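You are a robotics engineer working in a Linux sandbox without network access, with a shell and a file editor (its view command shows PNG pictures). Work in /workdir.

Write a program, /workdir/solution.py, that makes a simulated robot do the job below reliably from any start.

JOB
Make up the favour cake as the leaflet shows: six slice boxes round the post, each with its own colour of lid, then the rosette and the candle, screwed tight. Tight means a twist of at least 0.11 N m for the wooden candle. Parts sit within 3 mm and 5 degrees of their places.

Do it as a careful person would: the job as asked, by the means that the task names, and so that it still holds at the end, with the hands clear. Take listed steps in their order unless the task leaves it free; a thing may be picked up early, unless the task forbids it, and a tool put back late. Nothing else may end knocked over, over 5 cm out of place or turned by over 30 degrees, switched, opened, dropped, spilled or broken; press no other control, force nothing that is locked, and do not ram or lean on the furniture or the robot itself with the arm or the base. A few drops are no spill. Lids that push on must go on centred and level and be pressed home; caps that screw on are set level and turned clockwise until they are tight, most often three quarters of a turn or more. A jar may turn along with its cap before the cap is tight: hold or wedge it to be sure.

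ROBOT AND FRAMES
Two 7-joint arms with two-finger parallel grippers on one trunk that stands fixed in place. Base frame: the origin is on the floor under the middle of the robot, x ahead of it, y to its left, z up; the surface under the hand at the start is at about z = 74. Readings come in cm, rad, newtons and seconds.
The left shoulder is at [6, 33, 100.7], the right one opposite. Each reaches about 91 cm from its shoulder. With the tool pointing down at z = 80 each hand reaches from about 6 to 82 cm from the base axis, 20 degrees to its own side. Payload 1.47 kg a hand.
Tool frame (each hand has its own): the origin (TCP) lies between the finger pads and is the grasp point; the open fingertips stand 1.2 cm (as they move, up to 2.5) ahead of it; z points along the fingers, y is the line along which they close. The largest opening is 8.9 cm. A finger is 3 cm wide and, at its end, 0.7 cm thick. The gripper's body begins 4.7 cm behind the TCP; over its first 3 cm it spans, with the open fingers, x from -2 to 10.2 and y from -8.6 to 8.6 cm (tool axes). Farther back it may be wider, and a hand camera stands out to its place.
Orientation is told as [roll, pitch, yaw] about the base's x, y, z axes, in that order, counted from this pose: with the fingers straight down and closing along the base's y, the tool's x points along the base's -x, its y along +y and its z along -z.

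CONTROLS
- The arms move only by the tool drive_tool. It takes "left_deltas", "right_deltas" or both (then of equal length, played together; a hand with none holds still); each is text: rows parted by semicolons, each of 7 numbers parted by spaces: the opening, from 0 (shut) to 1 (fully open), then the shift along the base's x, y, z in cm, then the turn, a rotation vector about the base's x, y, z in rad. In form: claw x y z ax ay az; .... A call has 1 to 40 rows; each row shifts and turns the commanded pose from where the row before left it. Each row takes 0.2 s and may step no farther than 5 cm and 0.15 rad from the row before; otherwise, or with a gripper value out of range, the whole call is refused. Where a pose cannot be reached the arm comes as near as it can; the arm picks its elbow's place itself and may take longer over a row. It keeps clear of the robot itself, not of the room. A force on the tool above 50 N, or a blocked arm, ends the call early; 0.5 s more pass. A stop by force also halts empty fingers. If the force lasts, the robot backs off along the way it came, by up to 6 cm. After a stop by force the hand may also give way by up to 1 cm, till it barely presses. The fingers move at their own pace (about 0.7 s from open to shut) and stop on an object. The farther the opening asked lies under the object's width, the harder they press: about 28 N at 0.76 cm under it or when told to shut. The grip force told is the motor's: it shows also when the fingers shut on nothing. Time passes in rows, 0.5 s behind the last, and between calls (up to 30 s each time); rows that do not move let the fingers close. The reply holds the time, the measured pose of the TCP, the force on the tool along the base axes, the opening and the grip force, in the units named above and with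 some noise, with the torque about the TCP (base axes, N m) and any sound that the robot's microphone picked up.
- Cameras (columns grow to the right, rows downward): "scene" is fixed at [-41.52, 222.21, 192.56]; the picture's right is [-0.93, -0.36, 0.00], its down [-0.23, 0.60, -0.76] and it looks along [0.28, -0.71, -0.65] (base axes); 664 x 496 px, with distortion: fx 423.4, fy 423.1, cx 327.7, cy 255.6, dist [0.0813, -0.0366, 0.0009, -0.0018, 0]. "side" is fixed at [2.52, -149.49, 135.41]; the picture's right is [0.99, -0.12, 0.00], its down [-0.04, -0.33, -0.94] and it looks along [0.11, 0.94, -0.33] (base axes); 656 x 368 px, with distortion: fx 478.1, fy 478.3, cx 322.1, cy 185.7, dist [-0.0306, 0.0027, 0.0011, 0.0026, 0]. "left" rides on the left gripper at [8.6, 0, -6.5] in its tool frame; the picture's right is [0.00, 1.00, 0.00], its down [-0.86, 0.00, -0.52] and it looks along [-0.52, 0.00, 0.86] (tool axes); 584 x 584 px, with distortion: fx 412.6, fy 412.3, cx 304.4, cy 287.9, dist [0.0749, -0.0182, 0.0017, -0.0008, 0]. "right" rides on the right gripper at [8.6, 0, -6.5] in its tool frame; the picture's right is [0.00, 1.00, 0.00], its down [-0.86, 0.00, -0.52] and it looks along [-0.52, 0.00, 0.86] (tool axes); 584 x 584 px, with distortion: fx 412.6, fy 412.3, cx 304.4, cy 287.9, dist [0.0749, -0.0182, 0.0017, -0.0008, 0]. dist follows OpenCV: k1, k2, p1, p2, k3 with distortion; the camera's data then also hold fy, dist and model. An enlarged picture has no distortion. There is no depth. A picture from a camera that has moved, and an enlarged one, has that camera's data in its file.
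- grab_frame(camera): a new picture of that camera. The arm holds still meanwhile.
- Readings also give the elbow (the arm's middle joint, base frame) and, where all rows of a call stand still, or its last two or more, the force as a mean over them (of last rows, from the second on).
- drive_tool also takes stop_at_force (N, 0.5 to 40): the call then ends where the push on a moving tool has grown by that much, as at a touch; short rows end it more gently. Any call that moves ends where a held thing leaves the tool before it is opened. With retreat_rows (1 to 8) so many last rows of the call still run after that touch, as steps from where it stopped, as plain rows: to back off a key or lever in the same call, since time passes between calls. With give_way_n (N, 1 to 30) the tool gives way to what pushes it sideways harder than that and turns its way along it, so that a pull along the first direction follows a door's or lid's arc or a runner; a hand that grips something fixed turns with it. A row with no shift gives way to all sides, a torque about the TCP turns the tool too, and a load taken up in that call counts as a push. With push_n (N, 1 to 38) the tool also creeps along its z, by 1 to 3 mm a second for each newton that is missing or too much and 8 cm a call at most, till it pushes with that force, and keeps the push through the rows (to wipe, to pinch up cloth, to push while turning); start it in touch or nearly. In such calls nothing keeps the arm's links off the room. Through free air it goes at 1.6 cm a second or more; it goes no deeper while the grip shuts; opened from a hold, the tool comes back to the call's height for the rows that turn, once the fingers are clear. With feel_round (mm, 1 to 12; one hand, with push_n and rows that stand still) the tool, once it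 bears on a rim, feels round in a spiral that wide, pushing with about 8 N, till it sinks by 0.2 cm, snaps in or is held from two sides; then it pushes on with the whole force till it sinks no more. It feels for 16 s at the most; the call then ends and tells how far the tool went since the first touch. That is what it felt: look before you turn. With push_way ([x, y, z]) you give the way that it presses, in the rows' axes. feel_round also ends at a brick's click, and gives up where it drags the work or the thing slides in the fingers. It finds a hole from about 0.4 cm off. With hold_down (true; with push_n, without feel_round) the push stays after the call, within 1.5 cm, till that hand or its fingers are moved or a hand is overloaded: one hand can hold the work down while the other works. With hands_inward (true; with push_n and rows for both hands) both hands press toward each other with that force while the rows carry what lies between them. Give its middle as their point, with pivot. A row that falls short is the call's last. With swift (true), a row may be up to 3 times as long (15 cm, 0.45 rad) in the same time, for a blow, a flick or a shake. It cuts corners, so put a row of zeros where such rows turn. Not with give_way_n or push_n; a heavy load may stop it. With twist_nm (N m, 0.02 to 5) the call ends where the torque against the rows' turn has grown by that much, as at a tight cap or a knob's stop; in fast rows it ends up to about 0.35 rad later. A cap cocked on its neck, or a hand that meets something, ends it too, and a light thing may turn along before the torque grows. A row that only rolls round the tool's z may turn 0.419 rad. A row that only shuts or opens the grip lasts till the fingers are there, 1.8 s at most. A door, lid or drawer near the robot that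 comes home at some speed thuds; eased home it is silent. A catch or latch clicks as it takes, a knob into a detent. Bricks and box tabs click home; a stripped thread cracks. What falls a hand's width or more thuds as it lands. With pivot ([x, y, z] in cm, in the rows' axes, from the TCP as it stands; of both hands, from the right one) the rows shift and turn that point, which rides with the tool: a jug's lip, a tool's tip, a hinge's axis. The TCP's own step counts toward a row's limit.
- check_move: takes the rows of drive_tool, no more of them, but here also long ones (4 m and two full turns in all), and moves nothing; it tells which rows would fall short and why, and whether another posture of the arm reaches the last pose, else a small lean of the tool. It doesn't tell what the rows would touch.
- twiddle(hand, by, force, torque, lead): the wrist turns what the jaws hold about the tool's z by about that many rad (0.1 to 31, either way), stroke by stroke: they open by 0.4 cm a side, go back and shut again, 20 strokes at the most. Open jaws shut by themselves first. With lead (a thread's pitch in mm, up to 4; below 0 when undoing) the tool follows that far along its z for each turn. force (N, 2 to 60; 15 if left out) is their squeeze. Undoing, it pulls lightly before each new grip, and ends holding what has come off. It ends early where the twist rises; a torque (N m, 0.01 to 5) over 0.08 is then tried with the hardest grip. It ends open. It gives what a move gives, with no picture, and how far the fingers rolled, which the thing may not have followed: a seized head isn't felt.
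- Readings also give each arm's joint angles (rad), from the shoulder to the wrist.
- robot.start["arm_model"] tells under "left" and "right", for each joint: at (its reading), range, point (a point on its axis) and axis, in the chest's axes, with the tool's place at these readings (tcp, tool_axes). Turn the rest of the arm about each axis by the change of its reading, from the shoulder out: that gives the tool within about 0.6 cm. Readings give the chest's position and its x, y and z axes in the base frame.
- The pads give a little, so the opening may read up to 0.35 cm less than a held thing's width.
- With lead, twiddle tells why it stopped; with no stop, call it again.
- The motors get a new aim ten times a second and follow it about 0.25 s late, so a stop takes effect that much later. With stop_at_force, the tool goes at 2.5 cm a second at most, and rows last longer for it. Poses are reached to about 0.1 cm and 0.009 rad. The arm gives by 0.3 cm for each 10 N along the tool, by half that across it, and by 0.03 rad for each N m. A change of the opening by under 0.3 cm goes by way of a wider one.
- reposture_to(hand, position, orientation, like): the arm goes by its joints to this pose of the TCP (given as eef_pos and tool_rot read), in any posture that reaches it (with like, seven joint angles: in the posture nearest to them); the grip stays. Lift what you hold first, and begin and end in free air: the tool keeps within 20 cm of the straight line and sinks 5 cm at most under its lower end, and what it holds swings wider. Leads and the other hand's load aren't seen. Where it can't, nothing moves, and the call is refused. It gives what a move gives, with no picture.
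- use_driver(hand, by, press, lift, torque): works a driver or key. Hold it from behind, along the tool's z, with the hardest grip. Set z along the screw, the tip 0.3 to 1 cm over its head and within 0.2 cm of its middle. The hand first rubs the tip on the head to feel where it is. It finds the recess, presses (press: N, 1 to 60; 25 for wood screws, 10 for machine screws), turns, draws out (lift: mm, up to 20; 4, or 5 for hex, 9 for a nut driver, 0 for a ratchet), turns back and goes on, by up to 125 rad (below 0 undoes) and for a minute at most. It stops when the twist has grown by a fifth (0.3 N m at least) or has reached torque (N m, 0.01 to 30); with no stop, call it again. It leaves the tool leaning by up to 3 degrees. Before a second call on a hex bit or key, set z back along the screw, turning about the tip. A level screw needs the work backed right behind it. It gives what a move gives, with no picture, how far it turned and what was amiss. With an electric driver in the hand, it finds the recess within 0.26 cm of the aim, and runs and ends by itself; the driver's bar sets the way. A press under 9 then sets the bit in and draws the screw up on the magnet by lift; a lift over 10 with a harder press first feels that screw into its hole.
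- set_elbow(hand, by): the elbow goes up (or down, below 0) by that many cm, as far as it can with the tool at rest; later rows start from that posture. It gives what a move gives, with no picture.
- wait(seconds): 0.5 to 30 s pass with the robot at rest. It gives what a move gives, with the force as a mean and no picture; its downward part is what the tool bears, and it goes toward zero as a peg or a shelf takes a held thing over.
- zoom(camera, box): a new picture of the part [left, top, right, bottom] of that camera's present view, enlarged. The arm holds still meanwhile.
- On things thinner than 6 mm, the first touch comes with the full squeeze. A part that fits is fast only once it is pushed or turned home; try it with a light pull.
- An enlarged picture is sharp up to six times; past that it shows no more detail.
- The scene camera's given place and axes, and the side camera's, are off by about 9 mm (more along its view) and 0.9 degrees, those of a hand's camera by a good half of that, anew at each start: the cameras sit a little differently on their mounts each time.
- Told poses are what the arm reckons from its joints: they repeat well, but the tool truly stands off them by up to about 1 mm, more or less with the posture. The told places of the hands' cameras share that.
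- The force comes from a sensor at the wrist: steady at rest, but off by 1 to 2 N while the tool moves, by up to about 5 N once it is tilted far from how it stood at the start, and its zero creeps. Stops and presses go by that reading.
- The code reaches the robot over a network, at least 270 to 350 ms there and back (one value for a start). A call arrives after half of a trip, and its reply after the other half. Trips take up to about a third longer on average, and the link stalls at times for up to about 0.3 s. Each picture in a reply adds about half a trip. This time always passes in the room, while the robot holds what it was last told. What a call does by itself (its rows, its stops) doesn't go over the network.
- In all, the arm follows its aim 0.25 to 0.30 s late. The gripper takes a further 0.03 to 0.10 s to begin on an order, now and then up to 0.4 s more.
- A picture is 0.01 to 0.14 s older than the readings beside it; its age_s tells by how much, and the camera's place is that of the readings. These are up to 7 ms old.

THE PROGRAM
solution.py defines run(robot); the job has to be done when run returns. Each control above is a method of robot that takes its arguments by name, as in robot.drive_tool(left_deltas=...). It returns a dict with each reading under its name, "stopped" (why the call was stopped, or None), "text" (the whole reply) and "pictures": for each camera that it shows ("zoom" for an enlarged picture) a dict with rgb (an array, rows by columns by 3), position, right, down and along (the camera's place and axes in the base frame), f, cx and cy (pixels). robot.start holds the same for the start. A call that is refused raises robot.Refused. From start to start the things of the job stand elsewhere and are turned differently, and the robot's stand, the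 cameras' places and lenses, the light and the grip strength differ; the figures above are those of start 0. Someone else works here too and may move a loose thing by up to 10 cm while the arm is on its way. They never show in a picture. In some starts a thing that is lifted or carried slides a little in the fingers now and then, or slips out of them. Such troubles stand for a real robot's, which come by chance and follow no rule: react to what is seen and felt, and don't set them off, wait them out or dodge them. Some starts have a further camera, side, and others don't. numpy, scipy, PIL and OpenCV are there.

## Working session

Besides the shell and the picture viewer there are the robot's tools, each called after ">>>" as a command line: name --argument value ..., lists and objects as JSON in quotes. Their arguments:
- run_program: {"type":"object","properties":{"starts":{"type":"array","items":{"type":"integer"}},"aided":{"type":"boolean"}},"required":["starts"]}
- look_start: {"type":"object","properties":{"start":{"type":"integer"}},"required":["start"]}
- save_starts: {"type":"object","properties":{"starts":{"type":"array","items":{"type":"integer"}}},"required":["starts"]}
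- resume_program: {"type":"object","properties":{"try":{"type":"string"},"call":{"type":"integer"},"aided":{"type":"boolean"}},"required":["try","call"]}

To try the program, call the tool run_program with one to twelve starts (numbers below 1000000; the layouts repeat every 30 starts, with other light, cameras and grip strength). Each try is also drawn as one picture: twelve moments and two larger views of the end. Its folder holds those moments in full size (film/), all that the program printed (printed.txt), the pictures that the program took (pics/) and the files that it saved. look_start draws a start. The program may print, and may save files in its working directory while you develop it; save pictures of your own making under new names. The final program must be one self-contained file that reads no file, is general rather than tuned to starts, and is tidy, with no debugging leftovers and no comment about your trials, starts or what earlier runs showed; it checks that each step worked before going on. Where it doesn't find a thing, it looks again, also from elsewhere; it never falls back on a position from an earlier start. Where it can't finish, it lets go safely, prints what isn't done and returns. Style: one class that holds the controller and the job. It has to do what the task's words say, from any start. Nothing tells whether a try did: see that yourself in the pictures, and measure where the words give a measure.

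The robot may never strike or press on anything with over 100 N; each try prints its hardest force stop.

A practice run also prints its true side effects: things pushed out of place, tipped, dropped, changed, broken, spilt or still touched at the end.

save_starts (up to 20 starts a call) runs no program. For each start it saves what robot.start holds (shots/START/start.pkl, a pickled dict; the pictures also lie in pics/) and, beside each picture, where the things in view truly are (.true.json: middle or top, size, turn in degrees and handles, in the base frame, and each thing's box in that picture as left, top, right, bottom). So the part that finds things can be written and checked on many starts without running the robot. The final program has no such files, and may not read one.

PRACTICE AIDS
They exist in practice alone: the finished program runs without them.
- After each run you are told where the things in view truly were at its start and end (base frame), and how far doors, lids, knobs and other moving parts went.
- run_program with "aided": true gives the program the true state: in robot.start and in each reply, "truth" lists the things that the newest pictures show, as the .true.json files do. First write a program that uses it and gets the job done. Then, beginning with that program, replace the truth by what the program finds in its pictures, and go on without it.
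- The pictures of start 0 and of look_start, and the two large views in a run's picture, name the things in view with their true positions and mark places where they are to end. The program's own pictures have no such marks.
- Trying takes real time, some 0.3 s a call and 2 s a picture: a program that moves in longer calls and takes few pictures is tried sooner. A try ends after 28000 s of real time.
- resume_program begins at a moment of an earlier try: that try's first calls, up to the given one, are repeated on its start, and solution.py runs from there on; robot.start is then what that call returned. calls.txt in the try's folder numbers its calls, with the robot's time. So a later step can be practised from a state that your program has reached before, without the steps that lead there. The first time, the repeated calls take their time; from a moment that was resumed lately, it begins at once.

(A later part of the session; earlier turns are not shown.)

```bash
cd /workdir; cat dev/src/c_vision.py
```

```text
    # ---------------------------------------------------------------- pictures

    def look(self):
        """Take a picture with the working hand's camera, free of distortion and colour cast."""
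        hand = self.hand
        picture = self.robot.grab_frame(camera=hand)["pictures"][hand]
        focal, centre = 1.05 * picture["f"], np.array([picture["cx"], picture["cy"]])
        lens, ideal = (np.array([[fx, 0, centre[0]], [0, fy, centre[1]], [0, 0, 1]]) for fx, fy in
                       ((picture["f"], picture.get("fy", picture["f"])), (focal, focal)))
        rgb = cv2.undistort(picture["rgb"], lens, np.array(picture.get("dist", np.zeros(5))),
                            None, ideal).astype(np.float32)
        glare = rgb.max(2) > 249
        cloth = rgb[(rgb[..., 2] > 1.25 * rgb[..., 0]) & (rgb[..., 2] > rgb[..., 1])
                    & (rgb[..., 1] > 60)]
        if len(cloth) > 0.3 * glare.size or hand not in self.colour_gain:
            cast = np.median(tone(cloth), 0) - tone(RGB[0]) if len(cloth) else np.zeros(3)
            self.colour_gain[hand] = np.exp(-np.array([cast[0], 0, cast[1]], np.float32))
        axes = np.array([picture["right"], picture["down"], picture["along"]]).T
        told = frame(picture["position"], rotation=Rotation.from_matrix(axes).as_matrix())
        fingers = Record(kind="fingers", colour=None, pose=self.tool(),
                         mesh=finger_mesh(round(self.width(), 1)))
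        return Record(hand=hand, told=told, focal=focal, centre=centre, fingers=fingers,
                      rgb=cv2.GaussianBlur(rgb * self.colour_gain[hand], (0, 0), 0.6),
                      glare=glare, size=np.array(glare.shape[::-1]), likeness=None)

    def camera(self, view):
        return view.told @ self.camera_error[view.hand]

    def project(self, view, points):
        local = apply(inv(self.camera(view)), points)
        depth = np.maximum(local[..., 2:], 0.1)
        return view.centre + view.focal * local[..., :2] / depth, depth[..., 0]

    def rays(self, view, pixels):
        flat = (pixels - view.centre) / view.focal
        return np.c_[flat, np.ones(len(flat))] @ self.camera(view)[:3, :3].T

    def spot_at(self, view, pixel, height):
        """The point seen at a pixel if it lies at this height."""
        eye, ray = self.camera(view)[:3, 3], self.rays(view, np.array([pixel]))[0]
        return eye + ray * (height - eye[2]) / min(ray[2], -0.05)

    @staticmethod
    def within(view, pixels, margin=3):
        return ((pixels >= margin) & (pixels < view.size - 1 - margin)).all(-1)

    def cast(self, view, pixels, parts):
        """What these parts would show at each pixel: depth, surface, colour and which part."""
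        eye, rays = self.camera(view)[:3, 3], self.rays(view, pixels)
        depth, owner = np.full(len(rays), np.inf), np.full(len(rays), -1)
        surface, upward = np.zeros(len(rays), int), np.ones(len(rays))
        directions = unit(rays)
        for number, part in enumerate(parts):
            mesh, toward = part.mesh, middle(part) - eye
            near = np.flatnonzero(toward @ toward - (directions @ toward) ** 2 < mesh.radius ** 2)
            quads = mesh.quads - apply(inv(part.pose), eye)
            levels = (quads[:, 0] * mesh.normals).sum(1)
            front = np.flatnonzero(levels < 0)
            if not len(near) or not len(front):
                continue
            local = rays[near] @ part.pose[:3, :3]
            walls = np.cross(quads[front], np.roll(quads[front], -1, 1))
            inside = np.all([local @ walls[:, side].T <= 1e-9 for side in range(4)], 0)
            reach = levels[front] / np.minimum(local @ mesh.normals[front].T, -1e-9)
            reach = np.where(inside, reach, np.inf)
            nearer = reach.min(1) < depth[near]
            hit, face = near[nearer], front[reach.argmin(1)[nearer]]
            depth[hit], owner[hit] = reach.min(1)[nearer], number
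            surface[hit] = np.where(mesh.surfaces[face] == SURFACE["own"],
                                    SURFACE[part.colour or "own"], mesh.surfaces[face])
            upward[hit] = mesh.normals[face] @ part.pose[2, :3]
        colour = RGB[surface] * (0.65 + 0.35 * upward[:, None])
        return Record(depth=depth, owner=owner, surface=surface, colour=colour)

    @staticmethod
    def likeness(view):
        """How well each pixel of the picture, at half size, suits each surface (0 to 1)."""
        if view.likeness is None:
            rgb = cv2.blur(view.rgb, (2, 2))[::2, ::2]
            seen, known = tone(rgb)[..., :2], tone(RGB)[:, :2]
            strength = norm(known, axis=1)
            leeway = 0.045 + 0.15 * strength + 2.5 / (rgb.mean(2)[..., None] + 10)
            leeway[..., [SURFACE["cloth"], SURFACE["wax"]]] -= 0.02
            leeway[..., SURFACE["grey"]] += 0.05
            along, vivid = seen @ unit(known).T, strength > 0.6
            nearest = np.clip(along, np.minimum(0.85 * strength, 0.25 + 0.2 * strength),
                              np.where(vivid, 1.6, 1.15) * strength)
            miss = (seen ** 2).sum(2, keepdims=True) - 2 * along * nearest + nearest ** 2
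            like = np.exp(-0.5 * miss / leeway ** 2)
            pale = (RGB.max(1) >= 140) & ~vivid
            like[..., pale] *= np.clip(rgb.max(2)[..., None] / 20 - 1.6, 0, 1)
            like[view.glare[::2, ::2, None] & (RGB[:, 0] > 200) & (like < 0.7)] = 0.7
            like[..., SURFACE["own"]] = like[..., [SURFACE[name] for name in COLOURS]].max(-1)
            view.likeness = like.astype(np.float32)
        return view.likeness

    def stencil(self, view, group, cells=30):
        """A grid of pixels over a group of parts and a rim round it, with what each would show."""
        corners = np.concatenate([apply(part.pose, part.mesh.corners) for part in group])
        pixels = self.project(view, corners)[0]
        step = np.sqrt(np.ptp(pixels, axis=0).prod()) / cells
        grid = np.stack(np.meshgrid(*(np.arange(low - 2 * step, high + 2.5 * step, step) for
                                      low, high in zip(pixels.min(0), pixels.max(0)))), -1)
        shown = self.cast(view, grid.reshape(-1, 2), group)
        covered = (shown.owner >= 0).reshape(grid.shape[:2]).astype(np.uint8)
        keep = cv2.dilate(covered, square(5)).ravel() > 0
        return grid.reshape(-1, 2)[keep], shown.surface[keep], shown.depth[keep]

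    @staticmethod
    def shares(surfaces):
        """Weights that let the small surfaces of a part count beside its large ones."""
        weights = np.bincount(surfaces)[surfaces] ** -0.5
        return weights / weights.sum()

    def appraise(self, view, group, others):
        """What share of a group is in sight, and how well the colours there suit it."""
        pixels, surfaces, depth = self.stencil(view, group)
        rest = self.cast(view, pixels, others + [view.fingers])
        body = np.isfinite(depth)
        seen = body & self.within(view, pixels) & (rest.depth > depth)
        if seen.sum() < 10:
            return 0.0, 0.0
        x, y = (pixels[seen] / 2).astype(int).T
        suits = self.likeness(view)[y, x, surfaces[seen]]
        return seen.sum() / body.sum(), float(suits @ self.shares(surfaces[seen]))

    def colour_of(self, view, part, others):
        """A slice's colour by the hue of its coloured faces; None if too little of them shows."""
        if part.kind not in ("box", "lid"):
            return None
        pixels, surfaces, depth = self.stencil(view, [new_part(part.kind, part.pose)], 50)
        own = ((surfaces == SURFACE["own"]) & self.within(view, pixels)
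               & (self.cast(view, pixels, others + [view.fingers]).depth > depth))
        x, y = pixels[own].astype(int).T
        tints = tone(view.rgb[y, x])[:, :2]
        tints = tints[tints @ unit(np.array([1.0, -0.8])) > 0.03]
        if len(tints) < 20:
            return None
        return max(COLOURS, key=lambda name: unit(tone(RGB[SURFACE[name]])[:2]) @ tints.mean(0))

    # ---------------------------------------------------------------- measuring

    def edges(self, view, group, others, count):
        """Points on a group's visible edges, each with the change of colour expected across it."""
        eye, ends = self.camera(view)[:3, 3], []
        for part in group:
            mesh = part.mesh
            toward = apply(inv(part.pose), eye) - mesh.quads[:, 0]
            facing = ((toward * mesh.normals).sum(1) > 0)[mesh.sides].sum(1)
            ends.append(apply(part.pose, mesh.ends[(facing == 1) | (facing == 2) & mesh.sharp]))
        ends = np.concatenate(ends)
        runs = np.diff(self.project(view, ends)[0], axis=1)[:, 0]
        lengths = norm(runs, axis=1)
        totals = np.cumsum(lengths)
        marks = np.arange(1, totals[-1], np.clip(totals[-1] / count, 2.5, 12))
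        which = np.searchsorted(totals, marks)
        share = ((totals[which] - marks) / lengths[which])[:, None]
        points = ends[which, 0] * share + ends[which, 1] * (1 - share)
        pixels, depth = self.project(view, points)
        across = unit(runs[which]) @ [[0, 1], [-1, 0]]
        scene = group + others + [view.fingers]
        keep = self.within(view, pixels, 6)
        keep[keep] = self.cast(view, pixels[keep], scene).depth > depth[keep] - 0.1
        points, pixels, depth, across = points[keep], pixels[keep], depth[keep], across[keep]
        left, right = (self.cast(view, pixels + side * across, scene) for side in (-1.6, 1.6))
        change = tone(right.colour) - tone(left.colour)
        inward = np.where(right.depth < left.depth, 1, -1)
        surface = np.where(inward > 0, right.surface, left.surface)
        broad = self.cast(view, pixels + 5 * inward[:, None] * across, scene).surface == surface
        behind = np.maximum(left.depth, right.depth)
        keep = (norm(change, axis=1) > 0.07) & (np.maximum(left.owner, right.owner) < len(scene) - 1)
        found = dict(points=points, pixels=pixels, depth=depth, across=across, change=change,
                     trust=np.clip(norm(change, axis=1) / 0.3, 0, 1), inward=inward * broad,
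                     surface=surface, crevice=broad & (behind > depth + 0.6) & (behind < np.inf))
        return Record(**{name: values[keep] for name, values in found.items()})

    def crossings(self, view, edges, reach):
        """The edges in the picture beside each expected one: their offsets and how well they suit."""
        steps = np.arange(-reach - 3, reach + 4)
        lines = edges.pixels[:, None] + steps[:, None] * edges.across[:, None]
        along = edges.across[:, None] @ np.array([[0, 1.2], [-1.2, 0]])
        rgb = np.mean([cv2.remap(view.rgb, (lines + side * along).astype(np.float32), None,
                                 cv2.INTER_LINEAR, borderMode=cv2.BORDER_REPLICATE)
                       for side in (-1, 0, 1)], 0)
        slope = norm(rgb[:, 4:-2] - rgb[:, 2:-4], axis=2)
        slope = np.pad(slope, ((0, 0), (1, 1)), constant_values=np.inf)
        before, peak, after = slope[:, :-2], slope[:, 1:-1], slope[:, 2:]
        tones = tone(rgb)
        change = tones[:, 5:-1] - tones[:, 1:-5]
        expected = edges.change[:, None]
        agrees = np.clip(2 * (unit(change) * unit(expected)).sum(2) - 0.4, 0, 1)
        darkens = edges.crevice[:, None] & (edges.inward[:, None] * change[..., 2] > 0.04)
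        inside = lines[:, 3:-3] + 3 * (edges.inward[:, None] * edges.across)[:, None]
        x, y = np.moveaxis(np.clip(inside, 0, view.size - 1).astype(int) // 2, -1, 0)
        own = np.where(edges.inward[:, None], self.likeness(view)[y, x, edges.surface[:, None]], 1)
        suits = (np.maximum(agrees, 0.9 * darkens) * np.clip(0.3 + 2 * own, 0, 1)
                 * np.clip(norm(change, axis=2) / (0.3 * norm(expected, axis=2) + 0.03), 0, 1)
                 * ((peak > before) & (peak >= after))
                 * np.clip(peak / (2 + 0.06 * rgb[:, 3:-3].mean(2)), 0, 1))
        with np.errstate(invalid="ignore", divide="ignore"):
            offsets = steps[3:-3] + np.nan_to_num((after - before) / (4 * peak - 2 * after - 2 * before))
        best = np.argsort(-suits, 1)[:, :2 + reach // 5]
        return np.take_along_axis(offsets, best, 1), np.take_along_axis(suits, best, 1)

    def best_shift(self, effect, offsets, suits, reach):
        """Search among the likely motions for the one that puts most edges on their crossings."""
        trials = np.r_[np.zeros((1, 6)), 1.2 * self.random.standard_normal((1500, 6))]
        rows, steps = np.arange(len(effect)), np.arange(-reach - 1, reach + 2)
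        for blur in np.geomspace(max(reach / 5, 1.6), 1.2, 5):
            table = (suits[:, None] * np.exp(-0.5 * ((steps[:, None] - offsets[:, None]) / blur) ** 2))
            table = table.max(2) * (np.abs(steps) <= reach)
            columns = np.clip(np.rint(trials @ effect.T).astype(int) + reach + 1, 0, len(steps) - 1)
            scores = 80 * table[rows, columns].mean(1) - 0.5 * (trials ** 2).sum(1)
            best = trials[np.argsort(-scores)[:40]]
            stiffness = 2 * np.eye(6) + 6 * effect.T @ effect / len(effect) / blur ** 2
            jitter = self.random.standard_normal((1200, 6)) @ np.linalg.cholesky(inv(stiffness)).T
            trials = np.r_[best, np.tile(best, (30, 1)) + jitter]
        return best[0]

    def fit(self, view, group, others, axes, doubt):
        """Move a rigid group of parts till its edges lie on those in the picture.

        doubt tells how far it may be off along and about the given axes. The result holds the
        motion, the share of edges found, the share in sight and how well the colours suit.
        """
        camera, doubt = self.camera(view), np.array(doubt, float)
        amount, support = np.zeros(6), 0.0
        for stage in range(3):
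            motion = axes @ pose_of(amount * doubt) @ inv(axes)
            edges = self.edges(view, shifted(group, motion), others, 300 + 100 * len(group))
            if len(edges.points) < 12:
                return Record(motion=motion, support=0.0, seen=0.0, suits=0.0, score=0.0)
            sideways = np.c_[edges.across, -((edges.pixels - view.centre) * edges.across).sum(1)
                             / view.focal] @ camera[:3, :3].T * (view.focal / edges.depth[:, None])
            lever = edges.points - (motion @ axes)[:3, 3]
            effect = np.c_[sideways @ axes[:3, :3], np.cross(lever, sideways) @ axes[:3, :3]] * doubt
            reach = int(np.clip(2.5 * np.percentile(norm(effect, axis=1), 80), 5, 45)) if stage == 0 else 5
            offsets, suits = self.crossings(view, edges, reach)
            suits *= edges.trust[:, None] / edges.trust.mean()
            step = self.best_shift(effect, offsets, suits, reach) if stage == 0 else np.zeros(6)
            for blur in (2.0, 1.5, 1.2, 1.2):
                weights = suits * np.exp(-0.5 * ((offsets - (effect @ step)[:, None]) / blur) ** 2)
                target = offsets[np.arange(len(offsets)), weights.argmax(1)]
                weights = weights.max(1)
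                pull = effect.T * weights * 40 / len(weights)
                step = np.linalg.solve(pull @ effect + np.eye(6), pull @ target - amount)
            amount, support = amount + step, float(weights.mean())
        motion = axes @ pose_of(amount * doubt) @ inv(axes)
        seen, suits = self.appraise(view, shifted(group, motion), others)
        return Record(motion=motion, support=support, seen=seen, suits=suits,
                      score=np.sqrt(support * suits))

    def refit(self, view, part, others, axes, doubts):
        """Fit a part with growing doubt; a fit from farther afield has to be clearly better."""
        best = None
        for doubt in doubts:
            fit = self.fit(view, [part], others, axes, doubt)
            if best is None or fit.support > best.support + 0.08:
                best = fit
            if best.support > 0.8:
                break
        return best

    def fit_resting(self, view, group, others, shift, swing):
        """Fit parts that rest on something and may have been shifted and turned there."""
        return self.fit(view, group, others, frame(middle(group[0])),
                        (shift, shift, 0.03, 0.003, 0.003, swing))

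    def lies_flat(self, part):
        """Whether a part rests on the table alone, upright or fallen over."""
        lowest = apply(part.pose, part.mesh.corners)[:, 2].min()
        off_level = min(abs(tilt(part.pose) - abs(pitch)) for pitch in (0, FALLEN.get(part.kind, 0)))
        return abs(lowest - self.table) < 0.2 and off_level < 0.03

    def fit_askew(self, view, part, others, shift):
        """Fit a part that may lean any way, from a few first guesses."""
        centre, fits = frame(middle(part), rotation=self.camera(view)[:3, :3]), []
        for tip in [(0, 0), *0.3 * HEXAGON.normals]:
            guess = centre @ pose_of([0, 0, 0, *tip, 0]) @ inv(centre)
            for doubt in np.array([shift, shift, 2.5 * shift, 0.12, 0.12, 0.12]) * [[1], [0.4]]:
                fit = self.fit(view, shifted([part], guess), others, guess @ centre, doubt)
                guess = fit.motion = fit.motion @ guess
                if fit.support < 0.3:
                    break
            fits.append(fit)
        return max(fits, key=lambda fit: fit.score)

    def fit_loose(self, view, part, others, shift, swing):
        """Fit a loose part; a slice is then tried with each of its corners as the blunt one."""
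        first = best = (self.fit_resting(view, [part], others, shift, swing)
                        if self.lies_flat(part) else self.fit_askew(view, part, others, shift))
        if part.kind in ("box", "lid") and first.score > 0.4:
            centre = first.motion @ part.pose @ frame((SLICE_MIDDLE, 0, 0))
            for angle in around(3)[1:]:
                twin = centre @ frame(yaw=angle) @ inv(centre) @ first.motion
                fit = self.fit_resting(view, shifted([part], twin), others, 0.08, 0.02)
                fit.motion = fit.motion @ twin
                best = fit if fit.support > best.support else best
        return best

    # ---------------------------------------------------------------- finding

    def known(self, *without):
        """The parts whose places are known."""
        parts = self.cake + self.loose + ([self.held] if self.held else [])
        return [part for part in parts if not any(part is other for other in without)]

    def expected(self, view, parts):
        """The surface that each pixel of the picture, at half size, would show of these parts."""
        x, y = np.meshgrid(*(np.linspace(2, size - 3, size // 6) for size in view.size))
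        surfaces = self.cast(view, np.c_[x.ravel(), y.ravel()], parts).surface.reshape(x.shape)
        return cv2.resize(surfaces.astype(np.uint8), self.likeness(view).shape[1::-1],
                          interpolation=cv2.INTER_NEAREST)

    def covered(self, view, parts):
        """Which pixels of the picture, at half size, show these parts or lie next to them."""
        return cv2.dilate(self.expected(view, parts), square(7)) != SURFACE["cloth"]

    def unexplained(self, view, parts, on_top):
        """The likeness of a picture with the known parts toned down, and the blobs left in it.

        With on_top, the places where a known part does not look as it should are blobs as well.
        """
        like, covered = self.likeness(view), self.covered(view, parts)
        fingers = self.covered(view, [view.fingers])
        blobs = (like[..., SURFACE["cloth"]] < 0.08) & (like[..., SURFACE["wax"]] < 0.3)
        blobs = cv2.morphologyEx(blobs.astype(np.uint8), cv2.MORPH_CLOSE, square(3))
        explained = np.take_along_axis(like, self.expected(view, parts)[..., None], 2)
        gain = like - explained
        gain[..., SURFACE["cloth"]] = 2 * explained[..., 0] - 1
        blobs[covered] = on_top & (cv2.dilate(explained, square(3)) < 0.15)[covered]
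        blobs[fingers] = 0
        like = np.where(covered[..., None], 0.45 + 0.55 * on_top * gain, like)
        like[fingers] = 0.45
        return np.pad(like, ((1, 1), (1, 1), (0, 0)), constant_values=0.45), blobs

    def match_at(self, view, seed, like, group, turns, wide):
        """The best way to lay a group of parts on the picture near a pixel: score and motion."""
        lead = group[0]
        mark = apply(lead.pose, MARK[lead.kind])
        spot = self.spot_at(view, seed, mark[2])
        span = lead.mesh.radius * (1.0 if wide else 0.15 if lead.kind == "candle" else 0.45)
        span *= view.focal / self.project(view, spot)[1]
        shifts = np.array(list(product(np.linspace(-span, span, 23 if wide else 11), repeat=2)))
        best, last = (0.0, None), np.array(like.shape[1::-1]) - 1
        for yaw in turns:
            laid = shifted(group, frame(spot, yaw) @ frame(-mark))
            pixels, surfaces, _ = self.stencil(view, laid, 18)
            x, y = np.clip((pixels + shifts[:, None]) / 2 + 1, 0, last).astype(int).T
            scores = self.shares(surfaces) @ like[y, x, surfaces[:, None]]
            if scores.max() > best[0]:
                place = self.spot_at(view, seed + shifts[scores.argmax()], mark[2])
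                best = (scores.max(), frame(place, yaw) @ frame(-mark))
        return best

    def discover(self, view, models, others, dropped=False, least_seen=0.6):
        """Yield (group, fit) for whatever in the picture is one of the models and is not known."""
        if not models:
            return
        others = list(others)
        like, blobs = self.unexplained(view, others, dropped)
        thickest = 1.15 * max(group[0].mesh.radius for group, _ in models)
        for _ in range(40):
            depth = cv2.distanceTransform(blobs, cv2.DIST_L2, 5)
            y, x = np.unravel_index(depth.argmax(), depth.shape)
            seed = np.array([2.0 * x, 2.0 * y])
            scale = view.focal / 2 / self.project(view, self.spot_at(view, seed, self.table))[1]
            if depth[y, x] < max(1.5, 0.02 * thickest * scale):
                return
            found = []
            for group, turns in models if depth[y, x] < thickest * scale else []:
                score, motion = self.match_at(view, seed, like, group, turns, dropped)
                if score > 0.55 and self.could_lie(shifted(group, motion)[0], others, 2.5):
                    found.append(self.confirm(view, shifted(group, motion), others))
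            cv2.circle(blobs, (int(x), int(y)), int(1.3 * depth[y, x] + 0.8 * scale), 0, -1)
            group, fit = max(found, key=lambda pair: pair[1].score, default=(None, None))
            if fit and fit.score > GOOD_FIT and fit.seen > least_seen:
                others += group
                blobs[self.covered(view, group)] = 0
                yield group, fit

    def confirm(self, view, group, others):
        """Measure a group that has been roughly matched, and tell the colour of a new slice."""
        lead = group[0]
        lead.colour = lead.colour or self.colour_of(view, lead, others)
        if lead.kind == "board":
            fit = self.fit_resting(view, group, others, 0.7, 0.07)
        else:
            fit = self.fit_loose(view, lead, others, 0.35, 0.12)
        group = shifted(group, fit.motion)
        lead = group[0]
        lead.colour = self.colour_of(view, lead, others)
        fit.score -= 0.05 * (tilt(lead.pose) > 0.1 or not self.lies_flat(lead))
        fit.score -= 0.05 * sum(norm(middle(lead) - place) < 2.5 for place in self.false_leads)
        fit.score *= self.could_lie(lead, others, 1.0)
        return group, fit

    def could_lie(self, part, others, gap):
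        """Whether a part is no double of a known one, and lies flat or within a gap of one."""
        points = apply(part.pose, part.mesh.points)
        return (all(other.kind != part.kind or norm(middle(other) - middle(part)) > 2.5
                    for other in others)
                and (self.lies_flat(part)
                     or any(distance(other, points).min() < gap for other in others)))
```

```bash
cd /workdir; cat dev/src/d_world.py
```

```text
    # ---------------------------------------------------------------- keeping track

    def missing(self):
        """The kinds and colours of which fewer parts are known than the cake needs."""
        have = [(part.kind, part.colour) for part in self.known()]
        return [sort for sort, count in STOCK.items() if have.count(sort) < count]

    def forget(self, part):
        self.loose = [other for other in self.loose if other is not part]

    def disbelieve(self, part):
        """Forget a part that has proved of no use, and ask more of a find at its place."""
        self.forget(part)
        self.false_leads.append(middle(part))

    def move_cake(self, motion):
        """Shift the cake by a measured motion, keeping it flat on the table."""
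        pose = motion @ self.cake[0].pose
        pose = frame((*pose[:2, 3], self.table), heading(pose))
        for part in self.cake:
            part.pose = pose @ part.seat

    def locate_cake(self, view):
        """Measure the cake where it was last seen, else look for it in the whole picture."""
        others = self.known(*self.cake)
        fit = self.fit_resting(view, self.cake, others, 0.3, 0.03)
        if fit.score > GOOD_FIT - 0.08:
            self.move_cake(fit.motion)
            return True
        turns = wrap(around(36)) if len(self.cake) > 1 else TURNS["board"] - np.pi / 6
        for group, _ in self.discover(view, [(self.cake, turns)], others, least_seen=0.3):
            self.move_cake(group[0].pose @ inv(self.cake[0].pose))
            return True
        return False

    def review(self, view, dropped=False):
        """Strike the loose parts that a picture shows to be gone, and add those that it shows new.

        A part that has only been seen poorly is looked for afresh, and gives way to a better find.
        """
        doubtful = []
        for part in self.loose:
            if self.within(view, self.project(view, middle(part))[0]):
                seen, suits = self.appraise(view, [part], self.known(part))
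                if seen > 0.7 and suits < 0.4:
                    self.forget(part)
                elif part.score < SURE_FIT:
                    doubtful.append(part)
        lost = {kind for kind, _ in self.missing()}
        models = [way for kind in sorted(lost | {part.kind for part in doubtful})
                  for way in ways_to_lie(kind, self.table, dropped and kind in lost)]
        for (part,), fit in self.discover(view, models, self.known(*doubtful), dropped):
            part.score = fit.score * min(1.0, fit.seen + 0.15)
            self.admit(part)
            if dropped and part.score > SURE_FIT and not self.missing():
                break
        self.chart(view)

    def admit(self, found):
        """Add a find to the loose parts; of rivals for a place or a sort, the better one stays."""
        parts, self.loose = sorted(self.loose + [found], key=lambda part: -part.score), []
        for part in parts:
            sort = (part.kind, part.colour)
            if ((sort in self.missing() or sort in STOCK and part.score > SURE_FIT)
                    and all(norm(middle(part) - middle(other)) > 2.5 for other in self.loose)):
                self.loose.append(part)

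    def chart(self, view):
        """Add a picture to the map of how tall the things are that stand about beside the parts.

        What is not bare cloth counts as a low thing, but whatever hides the far side of the table
        counts as a board that leans back, as the leaflet does.
        """
        places = MAP_CORNER + (np.stack(np.indices(MAP_SHAPE), -1) + 0.5) * MAP_CELL
        ground = np.c_[places.reshape(-1, 2), np.full(self.free.size, self.table)]
        pixels, depth = self.project(view, ground)
        shown = np.flatnonzero(self.within(view, pixels) & (depth < 55))
        x, y = (pixels[shown] / 2).astype(int).T
        self.free.flat[shown] |= ((self.likeness(view)[y, x, SURFACE["cloth"]] > 0.3)
                                  & ~self.covered(view, [view.fingers])[y, x])
        for part in self.known():
            self.free.flat[distance(part, ground + [0, 0, 0.2]) < 2] = True
        free = cv2.morphologyEx(self.free.astype(np.uint8), cv2.MORPH_CLOSE, square(3))
        ahead = places[..., 0]
        open_cloth = cv2.morphologyEx(free, cv2.MORPH_OPEN, square(9))
        foot = (ahead * open_cloth).max(0)
        foot = np.maximum(np.where(foot > 0, foot, foot.max()), FAR_SIDE)
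        heights = np.where(free, 0, np.clip(1.75 * (ahead - foot) + 2, 4, 26))
        self.heights = cv2.dilate(heights, square(3))

    def overview(self, x, y):
        """Look down on a place of the table; on near places aslant, so the arm need not fold."""
        self.take_over(self.hand if y * SIDE[self.hand] > -8 else HANDS[int(y < 0)])
        self.opening[self.hand] = FULL_OPENING
        rotation = pointing(np.pi, CAMERA_TILT * np.clip((x - 36) / 40, 0, 1))
        sight = SURVEY_RANGE * np.array([-np.sin(CAMERA_TILT), 0, np.cos(CAMERA_TILT)])
        spot = np.array([np.clip(x, 32, 78), np.clip(y, -54, 54), self.table])
        self.travel(frame(spot - rotation @ (CAMERA_PLACE + sight), rotation=rotation))
        return self.look()

    def survey(self, offset=0.0):
        """Yield pictures that cover the table."""
        for hand in HANDS[::-1] if self.hand == HANDS[1] else HANDS:
            for x, y in SURVEY:
                yield self.overview(x - offset, (y + offset) * SIDE[hand])

    def search(self, spot):
        """Look round a place till all parts are known again."""
        for dx, dy in ((-3, 0), (-10, 10), (4, -10)):
            self.take_stock(self.overview(spot[0] + dx, spot[1] + dy), True)
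            if not self.missing():
                return

    def search_all(self, step):
        """Look all over the table for the part of a step, doubting all that is known of it."""
        for part in self.loose:
            part.score = 0.0
        for offset, dropped in ((0, False), (7, True), (0, True)):
            for view in self.survey(offset):
                self.take_stock(view, dropped)
                if self.suitable(step):
                    return
        raise RuntimeError(f"no part for {step.name} is to be seen")

    def take_stock(self, view, dropped):
        if self.appraise(view, self.cake, self.loose)[0] > 0.5:
            self.locate_cake(view)
        self.review(view, dropped)

    def get_to_know_the_table(self):
        """Find the board, true up both cameras on it, then find the parts and what stands about."""
        for self.hand in HANDS[::-1]:
            self.rest()
        views, models = [], ways_to_lie("board", self.table, False)
        for offset in (0, 7):
            views += self.survey(offset)
            found = [pair for view in views for pair in self.discover(view, models, [])]
            if found:
                break
        else:
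            raise RuntimeError("the cake board is nowhere to be seen")
        board = max(found, key=lambda pair: pair[1].score * pair[1].seen)[0][0]
        board.pose = frame(board.pose[:3, 3], (heading(board.pose) + 2) % (np.pi / 3) - 2)
        board.seat, self.cake, first_seen = np.eye(4), [board], middle(board)
        for view in views:
            self.chart(view)
        for hand in (self.hand, HANDS[self.hand == HANDS[0]]):
            self.take_over(hand)
            self.calibrate()
        if norm(middle(board) - first_seen) > 2.5:
            views = list(self.survey())
        self.free[:] = False
        for view in views:
            self.review(view)

    def calibrate(self):
        """Find how the working hand's camera truly sits, from views of the board all round."""
        board, shots = self.cake[0], []
        for swing, away in BOARD_VIEWS * 3:
            pose = self.viewpoint(board.pose[:3, 3], swing, away)
            if pose is None or not self.travel(pose):
                continue
            view, group = self.look(), [board]
            for doubt in ((0.8, 0.8, 0.5, 0.015, 0.015, 0.03), (0.3, 0.3, 0.5, 0.03, 0.03, 0.02)):
                fit = self.fit(view, group, [], group[0].pose, doubt)
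                group = shifted(group, fit.motion)
            if fit.score < GOOD_FIT:
                self.locate_cake(view)
                continue
            shots.append((view.told, inv(self.camera(view)) @ group[0].pose))
            if self.solve_camera(shots) > 4:
                shots = shots[-1:]
                self.solve_camera(shots)
            if len(shots) == 4:
                return
        raise RuntimeError(f"the {self.hand} camera's pictures of the board do not agree")

    def solve_camera(self, shots):
        """Set the camera's error and the board's place so that all shots agree; give the misfit."""
        board = self.cake[0]

        def misfits(values):
            pose = board.pose @ frame((*values[6:8], values[9]), values[8])
            gaps = [twist_of(inv(pose) @ told @ pose_of(values[:6]) @ seen) for told, seen in shots]
            return np.r_[(np.array(gaps) / [0.05, 0.05, 0.08, 0.005, 0.005, 0.004]).ravel(),
                         values[:3] / 0.5, values[3:6] / 0.012, values[9] / 0.03]

        solved = least_squares(misfits, np.zeros(10))
        self.camera_error[self.hand] = pose_of(solved.x[:6])
        self.move_cake(board.pose @ frame((*solved.x[6:8], 0), solved.x[8]) @ inv(board.pose))
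        return np.abs(solved.fun[:-7]).max()

    def viewpoint(self, spot, swing, away):
        """A free pose in reach from which the camera sees a spot, swung round from straight on."""
        yaw = self.bearing(self.hand, spot) + np.pi + swing
        for lean in (0.1, 0.3, CAMERA_TILT, 0.75):
            rotation = pointing(yaw, lean)
            sight = rotation @ [-np.sin(CAMERA_TILT - 0.12), 0, np.cos(CAMERA_TILT - 0.12)]
            pose = frame(spot - away * sight - rotation @ CAMERA_PLACE, rotation=rotation)
            points = apply(pose, hand_points(FULL_OPENING))
            if self.slack(self.hand, pose) > 1 and self.clearance(points, self.known()) > 2.5:
                return pose
        return None
```

```bash
cd /workdir; cat dev/src/f_job.py dev/src/z_debug.py
```

```text
    # ---------------------------------------------------------------- handling

    def holding(self):
        width = HELD_WIDTH[self.held.grip]
        return abs(self.width() - width) < min(0.3, 0.7 * width)

    def withdraw(self):
        self.move(drawn_back(self.tool(), HOVER), step=2.0)

    def release(self):
        """Open the fingers and draw them back; the part that they held is loose again."""
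        part, self.held = self.held, None
        self.loose.append(part)
        self.grip(OPEN_WIDTH[part.grip])
        self.withdraw()
        return part

    def measure_held(self, view):
        """Measure how the held part sits in the fingers; tell whether it was seen there."""
        part = self.held
        if not self.holding() or part.grip != part.kind:
            return self.holding()
        pads = self.tool() @ frame((0, 0, fingertip(self.width()) - 0.7))
        spin = {"box": 0.015, "lid": 0.03, "rosette": 0.1, "candle": 0.001}[part.kind]
        fit = self.refit(view, part, self.known(part), pads, (
            (0.05, 0.05, 0.05, 0.008, 0.01, spin), (0.15, 0.06, 0.4, 0.01, 0.08, 2 * spin),
            (0.5, 0.1, 0.8, 0.03, 0.3, 5 * spin)))
        if fit.score < GOOD_FIT:
            return False
        part.pose = fit.motion @ part.pose
        self.grasp = inv(part.pose) @ self.tool()
        return True

    def pick(self, part, plan):
        """Take a part up as planned; tell whether it is in the hand."""
        self.take_over(plan.hand)
        self.opening[self.hand] = OPEN_WIDTH[part.grip]
        planned = part.pose @ plan.grasp
        hover = HOVER if self.slack(self.hand, drawn_back(planned, HOVER)) > 0 else 5
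        if not self.travel(drawn_back(planned, hover)):
            self.failed.append((self.hand, planned))
            return False
        view, others = self.look(), self.known(part)
        fit = self.fit_loose(view, part, others, 0.3, 0.06)
        if fit.score < GOOD_FIT:
            self.disbelieve(part)
            self.review(view)
            return False
        part.pose, part.score, colour = fit.motion @ part.pose, 1.0, part.colour
        part.colour = self.colour_of(view, part, others) or colour
        self.review(view)
        pose = part.pose @ plan.grasp
        if part.colour != colour or norm(pose - planned) > 1.5 or self.margin(self.hand, part, pose) < -0.15:
            return False
        if self.move(drawn_back(pose, 5), step=2.0) and self.creep(pose):
            self.grip(0)
            self.forget(part)
            self.held, self.grasp = part, plan.grasp
            if self.holding() and self.move(raised(pose, 2.5), step=1.0) and self.measure_held(self.look()):
                return True
            self.creep(pose)
            self.release()
        else:
            self.failed.append((self.hand, planned))
            self.withdraw()
        self.forget(part)
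        self.review(self.look())
        return False

    def put_down(self, goal):
        """Stand the held part on the table; one that is left tipped has to be found anew."""
        if not (self.travel(raised(goal, 2.5) @ self.grasp) and self.measure_held(self.look())):
            return False
        self.creep(raised(goal, -0.3) @ self.grasp, force=3.0, step=0.3)
        part = self.release()
        part.pose = goal
        if part.grip != part.kind:
            self.forget(part)
        return True

    def get_rid(self):
        """End a carry that went wrong: set the part down if it is still held; lose track of it."""
        part = self.held
        if self.width() > 0.1:
            self.move(raised(self.tool(), 3), step=1.0)
            for spot in self.free_spots(part, part.pose[:3, 3]):
                poses = [goal @ self.grasp for yaw in (0, 0.8, -0.8)
                         for goal in ways_to_leave(part, spot, heading(part.pose) + yaw)]
                poses = [pose for pose in poses if self.margin(self.hand, part, pose) > 0.2]
                if poses and self.travel(raised(poses[0], 3)):
                    self.creep(raised(poses[0], -1), force=3.0, step=0.3)
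                    break
                if self.width() < 0.1:
                    break
        self.forget(self.release())

    def find_cake_again(self):
        """Look for the cake from higher up, with the part in the hand."""
        for _ in range(2):
            if self.move(raised(self.tool(), 8), step=2.0) and self.locate_cake(self.look()):
                return True
        return False

    def off_seat(self, part, seat):
        """How far a part is from a place on the cake: across, in height and in angle."""
        miss = inv(self.cake[0].pose @ seat) @ part.pose
        angle = norm(twist_of(miss)[3:]) if part.colour else tilt(miss)
        return norm(miss[:2, 3]), miss[2, 3], angle

    def line_up(self, seat, offset, first):
        """Bring the held part to a place near its seat, correcting by sight."""
        part = self.held
        for _ in range(4):
            if not part.colour and not first:
                seat[:3, :3] = turn([0, 0, heading(part.pose) - heading(self.cake[0].pose)])
            goal = self.cake[0].pose @ seat @ frame(offset) @ self.grasp
            if self.margin(self.hand, part, self.cake[0].pose @ seat @ self.grasp) < -0.3:
                return False
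            if not (self.travel(goal) if first else self.creep(goal)):
                return False
            view = self.look()
            if not self.measure_held(view):
                return False
            if not self.locate_cake(view):
                if not self.find_cake_again():
                    return False
                return None
            across, height, angle = self.off_seat(part, seat @ frame(offset))
            if across < (0.6 if first else 0.07) and abs(height) < 0.3 and angle < (0.1 if first else 0.02):
                break
            if not first and across > 1:
                return None
        return True

    def press_home(self, seat):
        """Lower the held part into its seat; if it catches on an edge, feel round for the way."""
        part, home = self.held, self.cake[0].pose @ seat @ self.grasp
        above = WAY_IN[part.kind][1][2]
        self.creep(raised(home, min(above, 1.1) if part.colour else above), raised(home, -0.2),
                   force=3.5, step=0.25)
        if part.kind == "lid" and self.holding():
            self.creep(raised(home, -0.4), force=8.0, step=0.2)
        if self.tool()[2, 3] > home[2, 3] + 0.3 and self.holding():
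            self.drive([np.zeros(6)] * 2, push_n=8, push_way=[0, 0, -1], feel_round=3)

    def insert(self, seat):
        """Take the held part to its seat and press it home; tell whether it is there."""
        part = self.held
        far, near = WAY_IN[part.kind]
        for _ in range(4):
            lined_up = self.line_up(seat, far, True) and self.line_up(seat, near, False)
            if lined_up is False:
                return False
            if lined_up:
                self.press_home(seat)
                view = self.look()
                if not self.measure_held(view):
                    return False
                if self.locate_cake(view):
                    across, height, angle = self.off_seat(part, seat)
                    if across < 0.22 and -0.4 < height < 0.2 and angle < 0.06:
                        return True
                self.move(raised(self.tool(), near[2]), step=0.5)
        return False

    def seated(self, view, part, seat):
        """Measure a part that should be in a seat on the cake; give its pose if it is."""
        doubts = ((0.1, 0.1, 0.04, 0.005, 0.005, 0.025), (0.15, 0.15, 0.25, 0.04, 0.04, 0.04),
                  (0.5, 0.5, 0.6, 0.15, 0.15, 0.15)) if part.colour else (
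            (0.05, 0.05, 0.04, 0.005, 0.005, 0.1), (0.04, 0.04, 0.4, 0.015, 0.015, 0.1))
        seen = new_part(part.kind, self.cake[0].pose @ seat, part.colour)
        fit = self.refit(view, seen, self.known(part), seen.pose, doubts)
        seen.pose = fit.motion @ seen.pose
        across, height, angle = self.off_seat(seen, seat)
        fits = fit.score > GOOD_FIT and across < 0.25 and -0.4 < height < 0.22 and angle < 0.07
        return seen.pose if fits else None

    def settle(self, step, part, seat):
        """Check that a part that was let go sits in its seat, and book it there."""
        for view in self.views_of(part):
            pose = self.seated(view, part, seat)
            if pose is not None:
                play = twist_of(inv(self.cake[0].pose @ seat) @ pose) / 2
                part.seat = seat @ pose_of(np.clip(play, -PLAY, PLAY))
                part.pose, step.part = self.cake[0].pose @ part.seat, part
                self.forget(part)
                self.cake.append(part)
                return True
        return False

    def views_of(self, part):
        """Yield pictures of a part on the cake: from where the hand is, then from round about."""
        for swing in (None, 0, 1.2, -1.2):
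            pose = None if swing is None else self.viewpoint(middle(part), swing, 23)
            if swing is None or pose is not None and self.travel(pose):
                view = self.look()
                if self.locate_cake(view):
                    yield view

    # ---------------------------------------------------------------- the job

    def seats(self, step):
        """The poses on the board in which the part of a step may sit."""
        if step.kind == "box":
            return [frame(yaw=step.pocket * np.pi / 3) @ frame(SEAT["box"])]
        if step.kind == "lid":
            box = next(other for other in self.steps if other.pocket == step.pocket).part
            return [box.seat @ frame(SEAT["lid"])]
        return [frame(SEAT[step.kind], yaw) for yaw in around(8)]

    def suitable(self, step):
        """The loose parts that will do for a step; one that lies askew has to be cleared first."""
        parts = [part for part in self.loose if (part.kind, part.colour) == (step.kind, step.colour)]
        return [part for part in parts if not self.lies_flat(part)] or parts

    def attempt(self, step):
        """Make one try at a step of the leaflet."""
        if not self.suitable(step):
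            self.search_all(step)
        board = self.cake[0].pose
        plan = self.choose(self.suitable(step), [board @ seat for seat in self.seats(step)])
        part = plan.part if plan else self.suitable(step)[0]
        if plan is None:
            self.disbelieve(part)
        elif self.pick(part, plan):
            seat = inv(board) @ plan.goal
            if not (self.put_down(plan.goal) if plan.stopover else self.insert(seat)):
                if self.holding():
                    self.failed.append((self.hand, plan.goal @ plan.grasp))
                self.get_rid()
            elif not plan.stopover and not self.settle(step, self.release(), seat):
                self.forget(part)
        if not any(part is other for other in self.known()) and self.missing():
            self.search(middle(part))

    def take_candle(self, step):
        """Close the fingers on the candle where it stands on the cake; tell whether they hold it."""
        candle, above = step.part, grasps("candle")[0].pose
        ways = [(hand, candle.pose @ frame(yaw=yaw) @ above) for hand in HANDS for yaw in around(12)]
        hand, pose = max(ways, key=lambda way: (way[0] == self.hand) + min(
            5, *(self.slack(way[0], way[1] @ frame((0, 0, -back), yaw))
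                 for back, yaw in ((HOVER, 0), (0, -1.2), (0, 1.2)))))
        self.take_over(hand)
        self.opening[hand], grasp = OPEN_WIDTH["candle"], inv(candle.pose) @ pose
        if not (self.travel(raised(pose, HOVER)) and self.locate_cake(self.look())):
            self.search(middle(candle))
            return False
        pose, planned = candle.pose @ grasp, pose
        if norm(pose - planned) < 1 and self.move(raised(pose, 6.5), step=2.0) and self.creep(pose):
            self.grip(0)
            if self.width() < 0.3:
                step.part = None
                self.cake.pop()
            return abs(self.width() - HELD_WIDTH["candle"]) < 0.3
        return False

    def run_down(self):
        """Turn the candle lightly till it resists."""
        for _ in range(8):
            self.state = self.robot.twiddle(hand=self.hand, by=12, force=15, torque=0.07,
                                            lead=THREAD_PITCH_MM)
            if self.state["stopped"]:
                return True
        return False

    def tighten(self, grasp):
        """Tighten the candle while pressing the cake to the table, so that it cannot turn along.

        It is tight when, gripped afresh, it resists at once with more than the twist asked for.
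        """
        grasp = raised(grasp, self.tool()[2, 3] - grasp[2, 3])
        for stroke, spare in enumerate((0.04, 0.04, 0.04, 0.03, 0.02, 0.02, 0.015)):
            self.grip(OPEN_WIDTH["candle"])
            self.move(grasp, step=0.5)
            self.grip(0)
            if abs(self.width() - HELD_WIDTH["candle"]) > 0.3:
                return False
            self.drive([np.zeros(6)] * 4, push_n=10)
            stop = self.drive([[0, 0, 0, 0, 0, -0.03]] * 40, push_n=10, twist_nm=TIGHT_NM + spare)
            turned = abs(heading(inv(grasp) @ self.tool()))
            if stroke and stop and "torque" in stop and turned < 0.25:
                return True
        return False

    def screw_candle(self, step):
        """Make one try at screwing the candle tight, and see that it has gone all the way down."""
        candle, down = step.part, frame((0, 0, SCREWED_DOWN))
        start, tight = candle.seat[2, 3], self.take_candle(step)
        if tight:
            grasp = self.tool()
            tight = self.run_down() and self.tighten(grasp)
            candle.seat[2, 3] = max(SCREWED_DOWN, start + self.tool()[2, 3] - grasp[2, 3])
        self.grip(OPEN_WIDTH["candle"])
        self.move(raised(self.tool(), max(0, self.table + 21 - self.tool()[2, 3])), step=2.0)
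        self.tight = tight and any(self.seated(view, candle, down) is not None
                                   for view in self.views_of(candle))

    def inspect(self):
        """Look the finished cake over; a step whose part is amiss no longer counts as done."""
        amiss = [step for step in self.steps if step.kind in ("lid", "rosette")]
        for view in self.views_of(self.cake[0]):
            amiss = [step for step in amiss if self.seated(view, step.part, step.part.seat) is None]
            if not amiss:
                return
        for step in amiss:
            step.part = None

    def make_cake(self):
        self.get_to_know_the_table()
        while not self.tight:
            step = next((step for step in self.steps if step.part is None), self.steps[-1])
            if step.tries == TRIES:
                raise RuntimeError(f"{step.name} would not go on")
            step.tries += 1
            if step.part is None:
                self.attempt(step)
            else:
                self.screw_candle(step)
        self.inspect()

    def run(self):
        """Do the job, leave the hands empty and clear, and tell what is not done."""
        try:
            self.make_cake()
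        except (RuntimeError, self.robot.Refused) as trouble:
            print(f"Stopped: {trouble}")
        with suppress(self.robot.Refused):
            if self.held:
                self.get_rid()
            self.rest()
        undone = [f"{step.name} is not in place" for step in self.steps if step.part is None]
        undone += [] if self.tight else ["the candle is not screwed tight"]
        print("Not done: " + "; ".join(undone) + "." if undone else "The cake is made up.")


def run(robot):
    CakeMaker(robot).run()


import pickle, time, traceback, os, copy, zlib, base64
_LOG=open('log.txt','w',buffering=1)
def dprint(*a): print(*a,file=_LOG)
class Dbg(CakeMaker):
    def __init__(s, robot):
        super().__init__(robot); s.log=[]; s.snaps=[]; s.tr=None; s.cpu=time.process_time()
    def say(s,*a): dprint('%6.1f c%-3d'%(s.state['time_s'],s.robot.n),*a)
    def truth(s):
        t=s.robot.last.get('truth')
        if t is None: return None
        t=t['things'] if isinstance(t,dict) else t
        return t
    def cmp(s,part):
        t=s.tr
        if not t: return ''
        c=[x for x in t if x['name'].split()[-1]==part.kind]
        if not c: return 'notruth'
        m=middle(part); x=min(c,key=lambda x:norm(np.array(x['centre'])-m))
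        per={'board':60,'rosette':1e-3,'candle':1e-3}.get(part.kind,360)
        return '[%s err %s yaw %.1f tilt %.1f/%s]'%(x['name'][:5],(m-x['centre']).round(2),(np.degrees(heading(part.pose))-x['yaw']+per/2)%per-per/2,np.degrees(tilt(part.pose)),x['tilt'])
    def look(s):
        v=super().look(); s.tr=s.truth() or s.tr
        pic=dict(s.robot.last['pictures'][s.hand]); pic['rgb']=cv2.imencode('.png',pic['rgb'])[1]
        cp=lambda P:[dict(kind=p.kind,colour=p.colour,pose=p.pose.copy(),seat=p.seat,score=p.score,grip=p.grip) for p in P]
        s.log.append(dict(name=traceback.extract_stack()[-2].name,n=s.robot.n,hand=s.hand,pic=pic,tool=s.tool(),width=s.width(),truth=s.truth(),cam=s.camera_error[s.hand].copy(),cake=cp(s.cake),loose=cp(s.loose),held=cp([s.held] if s.held else []),gain=s.colour_gain[s.hand],table=s.table))
        v.id=len(s.log)-1; s.say('look #%d'%v.id,s.log[-1]['name'],s.hand); return v
    def fit(s,view,group,others,axes,doubt):
        f=super().fit(view,group,others,axes,doubt); who=[x.name for x in traceback.extract_stack()[-6:-1]]
        if 'confirm' not in who: dprint('         fit %s%s sup %.2f suits %.2f seen %.2f d=%s'%(group[0].kind,'+%d'%(len(group)-1) if len(group)>1 else '',f.support,f.suits,f.seen,twist_of(inv(axes)@f.motion@axes).round(3).tolist()),s.cmp(shifted(group,f.motion)[0]))
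        return f
    def discover(s,view,*a,**k):
        for g,f in super().discover(view,*a,**k):
            s.say('found in #%d'%view.id,g[0].kind,g[0].colour,g[0].pose[:3,3].round(1),'tilt %.0f sup %.2f suits %.2f seen %.2f'%(np.degrees(tilt(g[0].pose)),f.support,f.suits,f.seen),s.cmp(g[0])); yield g,f
    def drive(s,rows,**k):
        r=super().drive(rows,**k); snd=[l for l in s.state['text'].split('\n') if 'sound' in l.lower() or 'hear' in l.lower()]
        s.say('drive',s.hand[0],len(rows),k or '',s.reading('eef_pos'),'F',s.reading('force'),'Tz',s.reading('wrist_torque')[2],'yaw',s.reading('tool_rot')[2],'ff',s.reading('finger_force'),'w',s.width(),'q',np.round(s.reading('joint angles'),1)[[0,1,2,6]].tolist(),('STOP '+r[:110]) if r else '',snd or '',*[l[-110:] for l in s.state['text'].split('\n') if 'out of reach' in l]); return r
    def move(s,*path,**k):
        r=super().move(*path,**k)
        if not r: s.say('MISS',(s.tool()[:3,3]-path[-1][:3,3]).round(2),'%.3f'%norm(twist_of(inv(path[-1])@s.tool())[3:]))
        return r
    def snap(s,name):
        d={k:v for k,v in vars(s).items() if k not in('robot','state','log','tr','cpu','snaps')}
        d=copy.deepcopy(d,{id(part_mesh(k)):k for k in SHAPES})
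        s.snaps.append((s.robot.n,name,zlib.compress(pickle.dumps(d)))); s.say('SNAP',len(s.snaps)-1,name)
    def attempt(s,step):
        s.snap(step.name)
        if [st is step for st in s.steps].index(True)>LAST: raise SystemError('enough')
        return super().attempt(step)
    def screw_candle(s,step):
        s.snap('screw')
        if LAST<14: raise SystemError('enough')
        return super().screw_candle(step)
    def get_to_know_the_table(s):
        if not RESUME: return super().get_to_know_the_table()
        n,d=RESUME; d=pickle.loads(zlib.decompress(base64.b64decode(d))); vars(s).update(d); s.robot.n=n
        for p in s.known(): p.mesh=part_mesh(p.kind); p.score=getattr(p,'score',.8); p.grip=getattr(p,'grip',p.kind)
        for st in s.steps: st.tries=0; st.name=new_step(st.kind,st.pocket).name
        s.state=s.robot.wait(seconds=0.5)
    def insert(s,seat):
        step=next(st for st in s.steps if st.part is None); key=[st is step for st in s.steps].index(True); s.dropped=getattr(s,'dropped',{})
        if s.dropped.get(key,0)>=DROPS.get(step.kind,0): return super().insert(seat)
        s.dropped[key]=s.dropped.get(key,0)+1; step.tries-=1
        r=np.random.default_rng([SEED,key,s.dropped[key],int(s.cake[0].pose[0,3]*3)]); u=r.random(); part=s.held; far,near=np.array(WAY_IN[part.kind],float); C=s.cake[0].pose
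        if TOPPLE: u=1
        if u<0.35: how='far'; goal=C@seat@frame(far+[*r.normal(0,.3,2),0])
        elif u<0.5: how='between'; goal=C@seat@frame(far+(near-far)*r.uniform(0.3,1))
        else:
            how='over'; a=r.uniform(0,7); d=10.5*np.sqrt(r.random()); goal=frame(C[:3,3]+[d*np.cos(a),d*np.sin(a),0.5],heading(C@seat)+r.normal(0,.25))
            if TOPPLE: goal=frame(C[:3,3]+[TOPPLE*d*np.cos(a),TOPPLE*d*np.sin(a),0.5],rotation=turn([*0.42*unit(r.normal(0,1,2)),0])@goal[:3,:3])
            while s.clearance(apply(goal,part.mesh.points),s.known(part))<1.5 or s.margin(s.hand,part,goal@s.grasp)<0 and goal[2,3]<86: goal=raised(goal,0.3)
        if how=='between': s.line_up(seat,far,True); ok=s.held and s.creep(goal@s.grasp)
        else: ok=s.travel(goal@s.grasp)
        if not ok: return False
        s.say('INJECT',how,step.name,(inv(C)@goal)[:3,3].round(1))
        s.grip(HELD_WIDTH[part.kind]+0.7); s.move(s.tool()@frame((0,0,-4))); s.grip(0); return False
RESUME=None; DROPS={}; SEED=0; LAST=99; TOPPLE=0
def _wrap(name,fmt):
    inner=getattr(Dbg,name)
    def f(s,*a,**k):
        t=time.process_time(); r=inner(s,*a,**k); s.say(name.upper(),fmt(s,r,*a),'cpu %.1f'%(time.process_time()-t)); return r
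    setattr(Dbg,name,f)
_wrap('solve_camera',lambda s,r,sh:'%d misfit %.1f %s %s'%(len(sh),r,twist_of(s.camera_error[s.hand]).round(3).tolist(),s.cmp(s.cake[0])))
_wrap('pick',lambda s,r,p,pl:'%s %s %s lean %.0f cost %.1f -> %s'%(p.colour,p.kind,pl.hand,np.degrees(np.pi-tilt(pl.grasp)),pl.cost,r))
for _n in('insert','put_down','get_rid','search','search_all','find_cake_again','screw_candle','inspect','take_candle','run_down','tighten'): _wrap(_n,lambda s,r,*a:'-> %s missing %s'%(r,s.missing()))
_wrap('get_to_know_the_table',lambda s,r:'missing %s n=%d'%(s.missing(),len(s.loose)))
_wrap('plan_stopover',lambda s,r,*a:'%s'%(r.goal[:3,3] if r else None))
_wrap('settle',lambda s,r,st,p,seat:'%s %s off %s %s'%(st.name,r,np.round(s.off_seat(p,seat),3),s.cmp(p)))
def _off(s,part,seat):
    r=CakeMaker.off_seat(s,part,seat); dprint('         off',np.round(r,3)); return r
Dbg.off_seat=_off
class Count:
    def __init__(s,r): s.r=r; s.n=0; s.start=r.start; s.Refused=r.Refused
    def __getattr__(s,name):
        def f(**k):
            s.n+=1; s.last=getattr(s.r,name)(**k)
            if name=='twiddle': dprint('%6.1f c%-3d'%(s.last['time_s'],s.n),'TWIDDLE',k,s.last[k['hand']+'_eef_pos'],s.last[k['hand']+'_tool_rot'],repr(s.last['stopped']),s.last['text'].split('\n')[-4:])
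            if name=='reposture_to': dprint('%6.1f c%-3d'%(s.last['time_s'],s.n),'REPOSTURE',k['hand'],s.last[k['hand']+'_joint angles'],s.last['stopped'])
            return s.last
        return f
def run(robot):
    j=Dbg(Count(robot))
    try: j.run()
    except SystemError: pass
    except Exception: traceback.print_exc(file=__import__('sys').stdout)
    finally:
        pickle.dump(dict(log=j.log,snaps=j.snaps,heights=j.heights,free=j.free),open('log.pkl','wb')); print(j.state['time_s'],'END cpu %.0f'%(time.process_time()-j.cpu),[st.tries for st in j.steps],[int(st.part is not None) for st in j.steps],j.tight)
```

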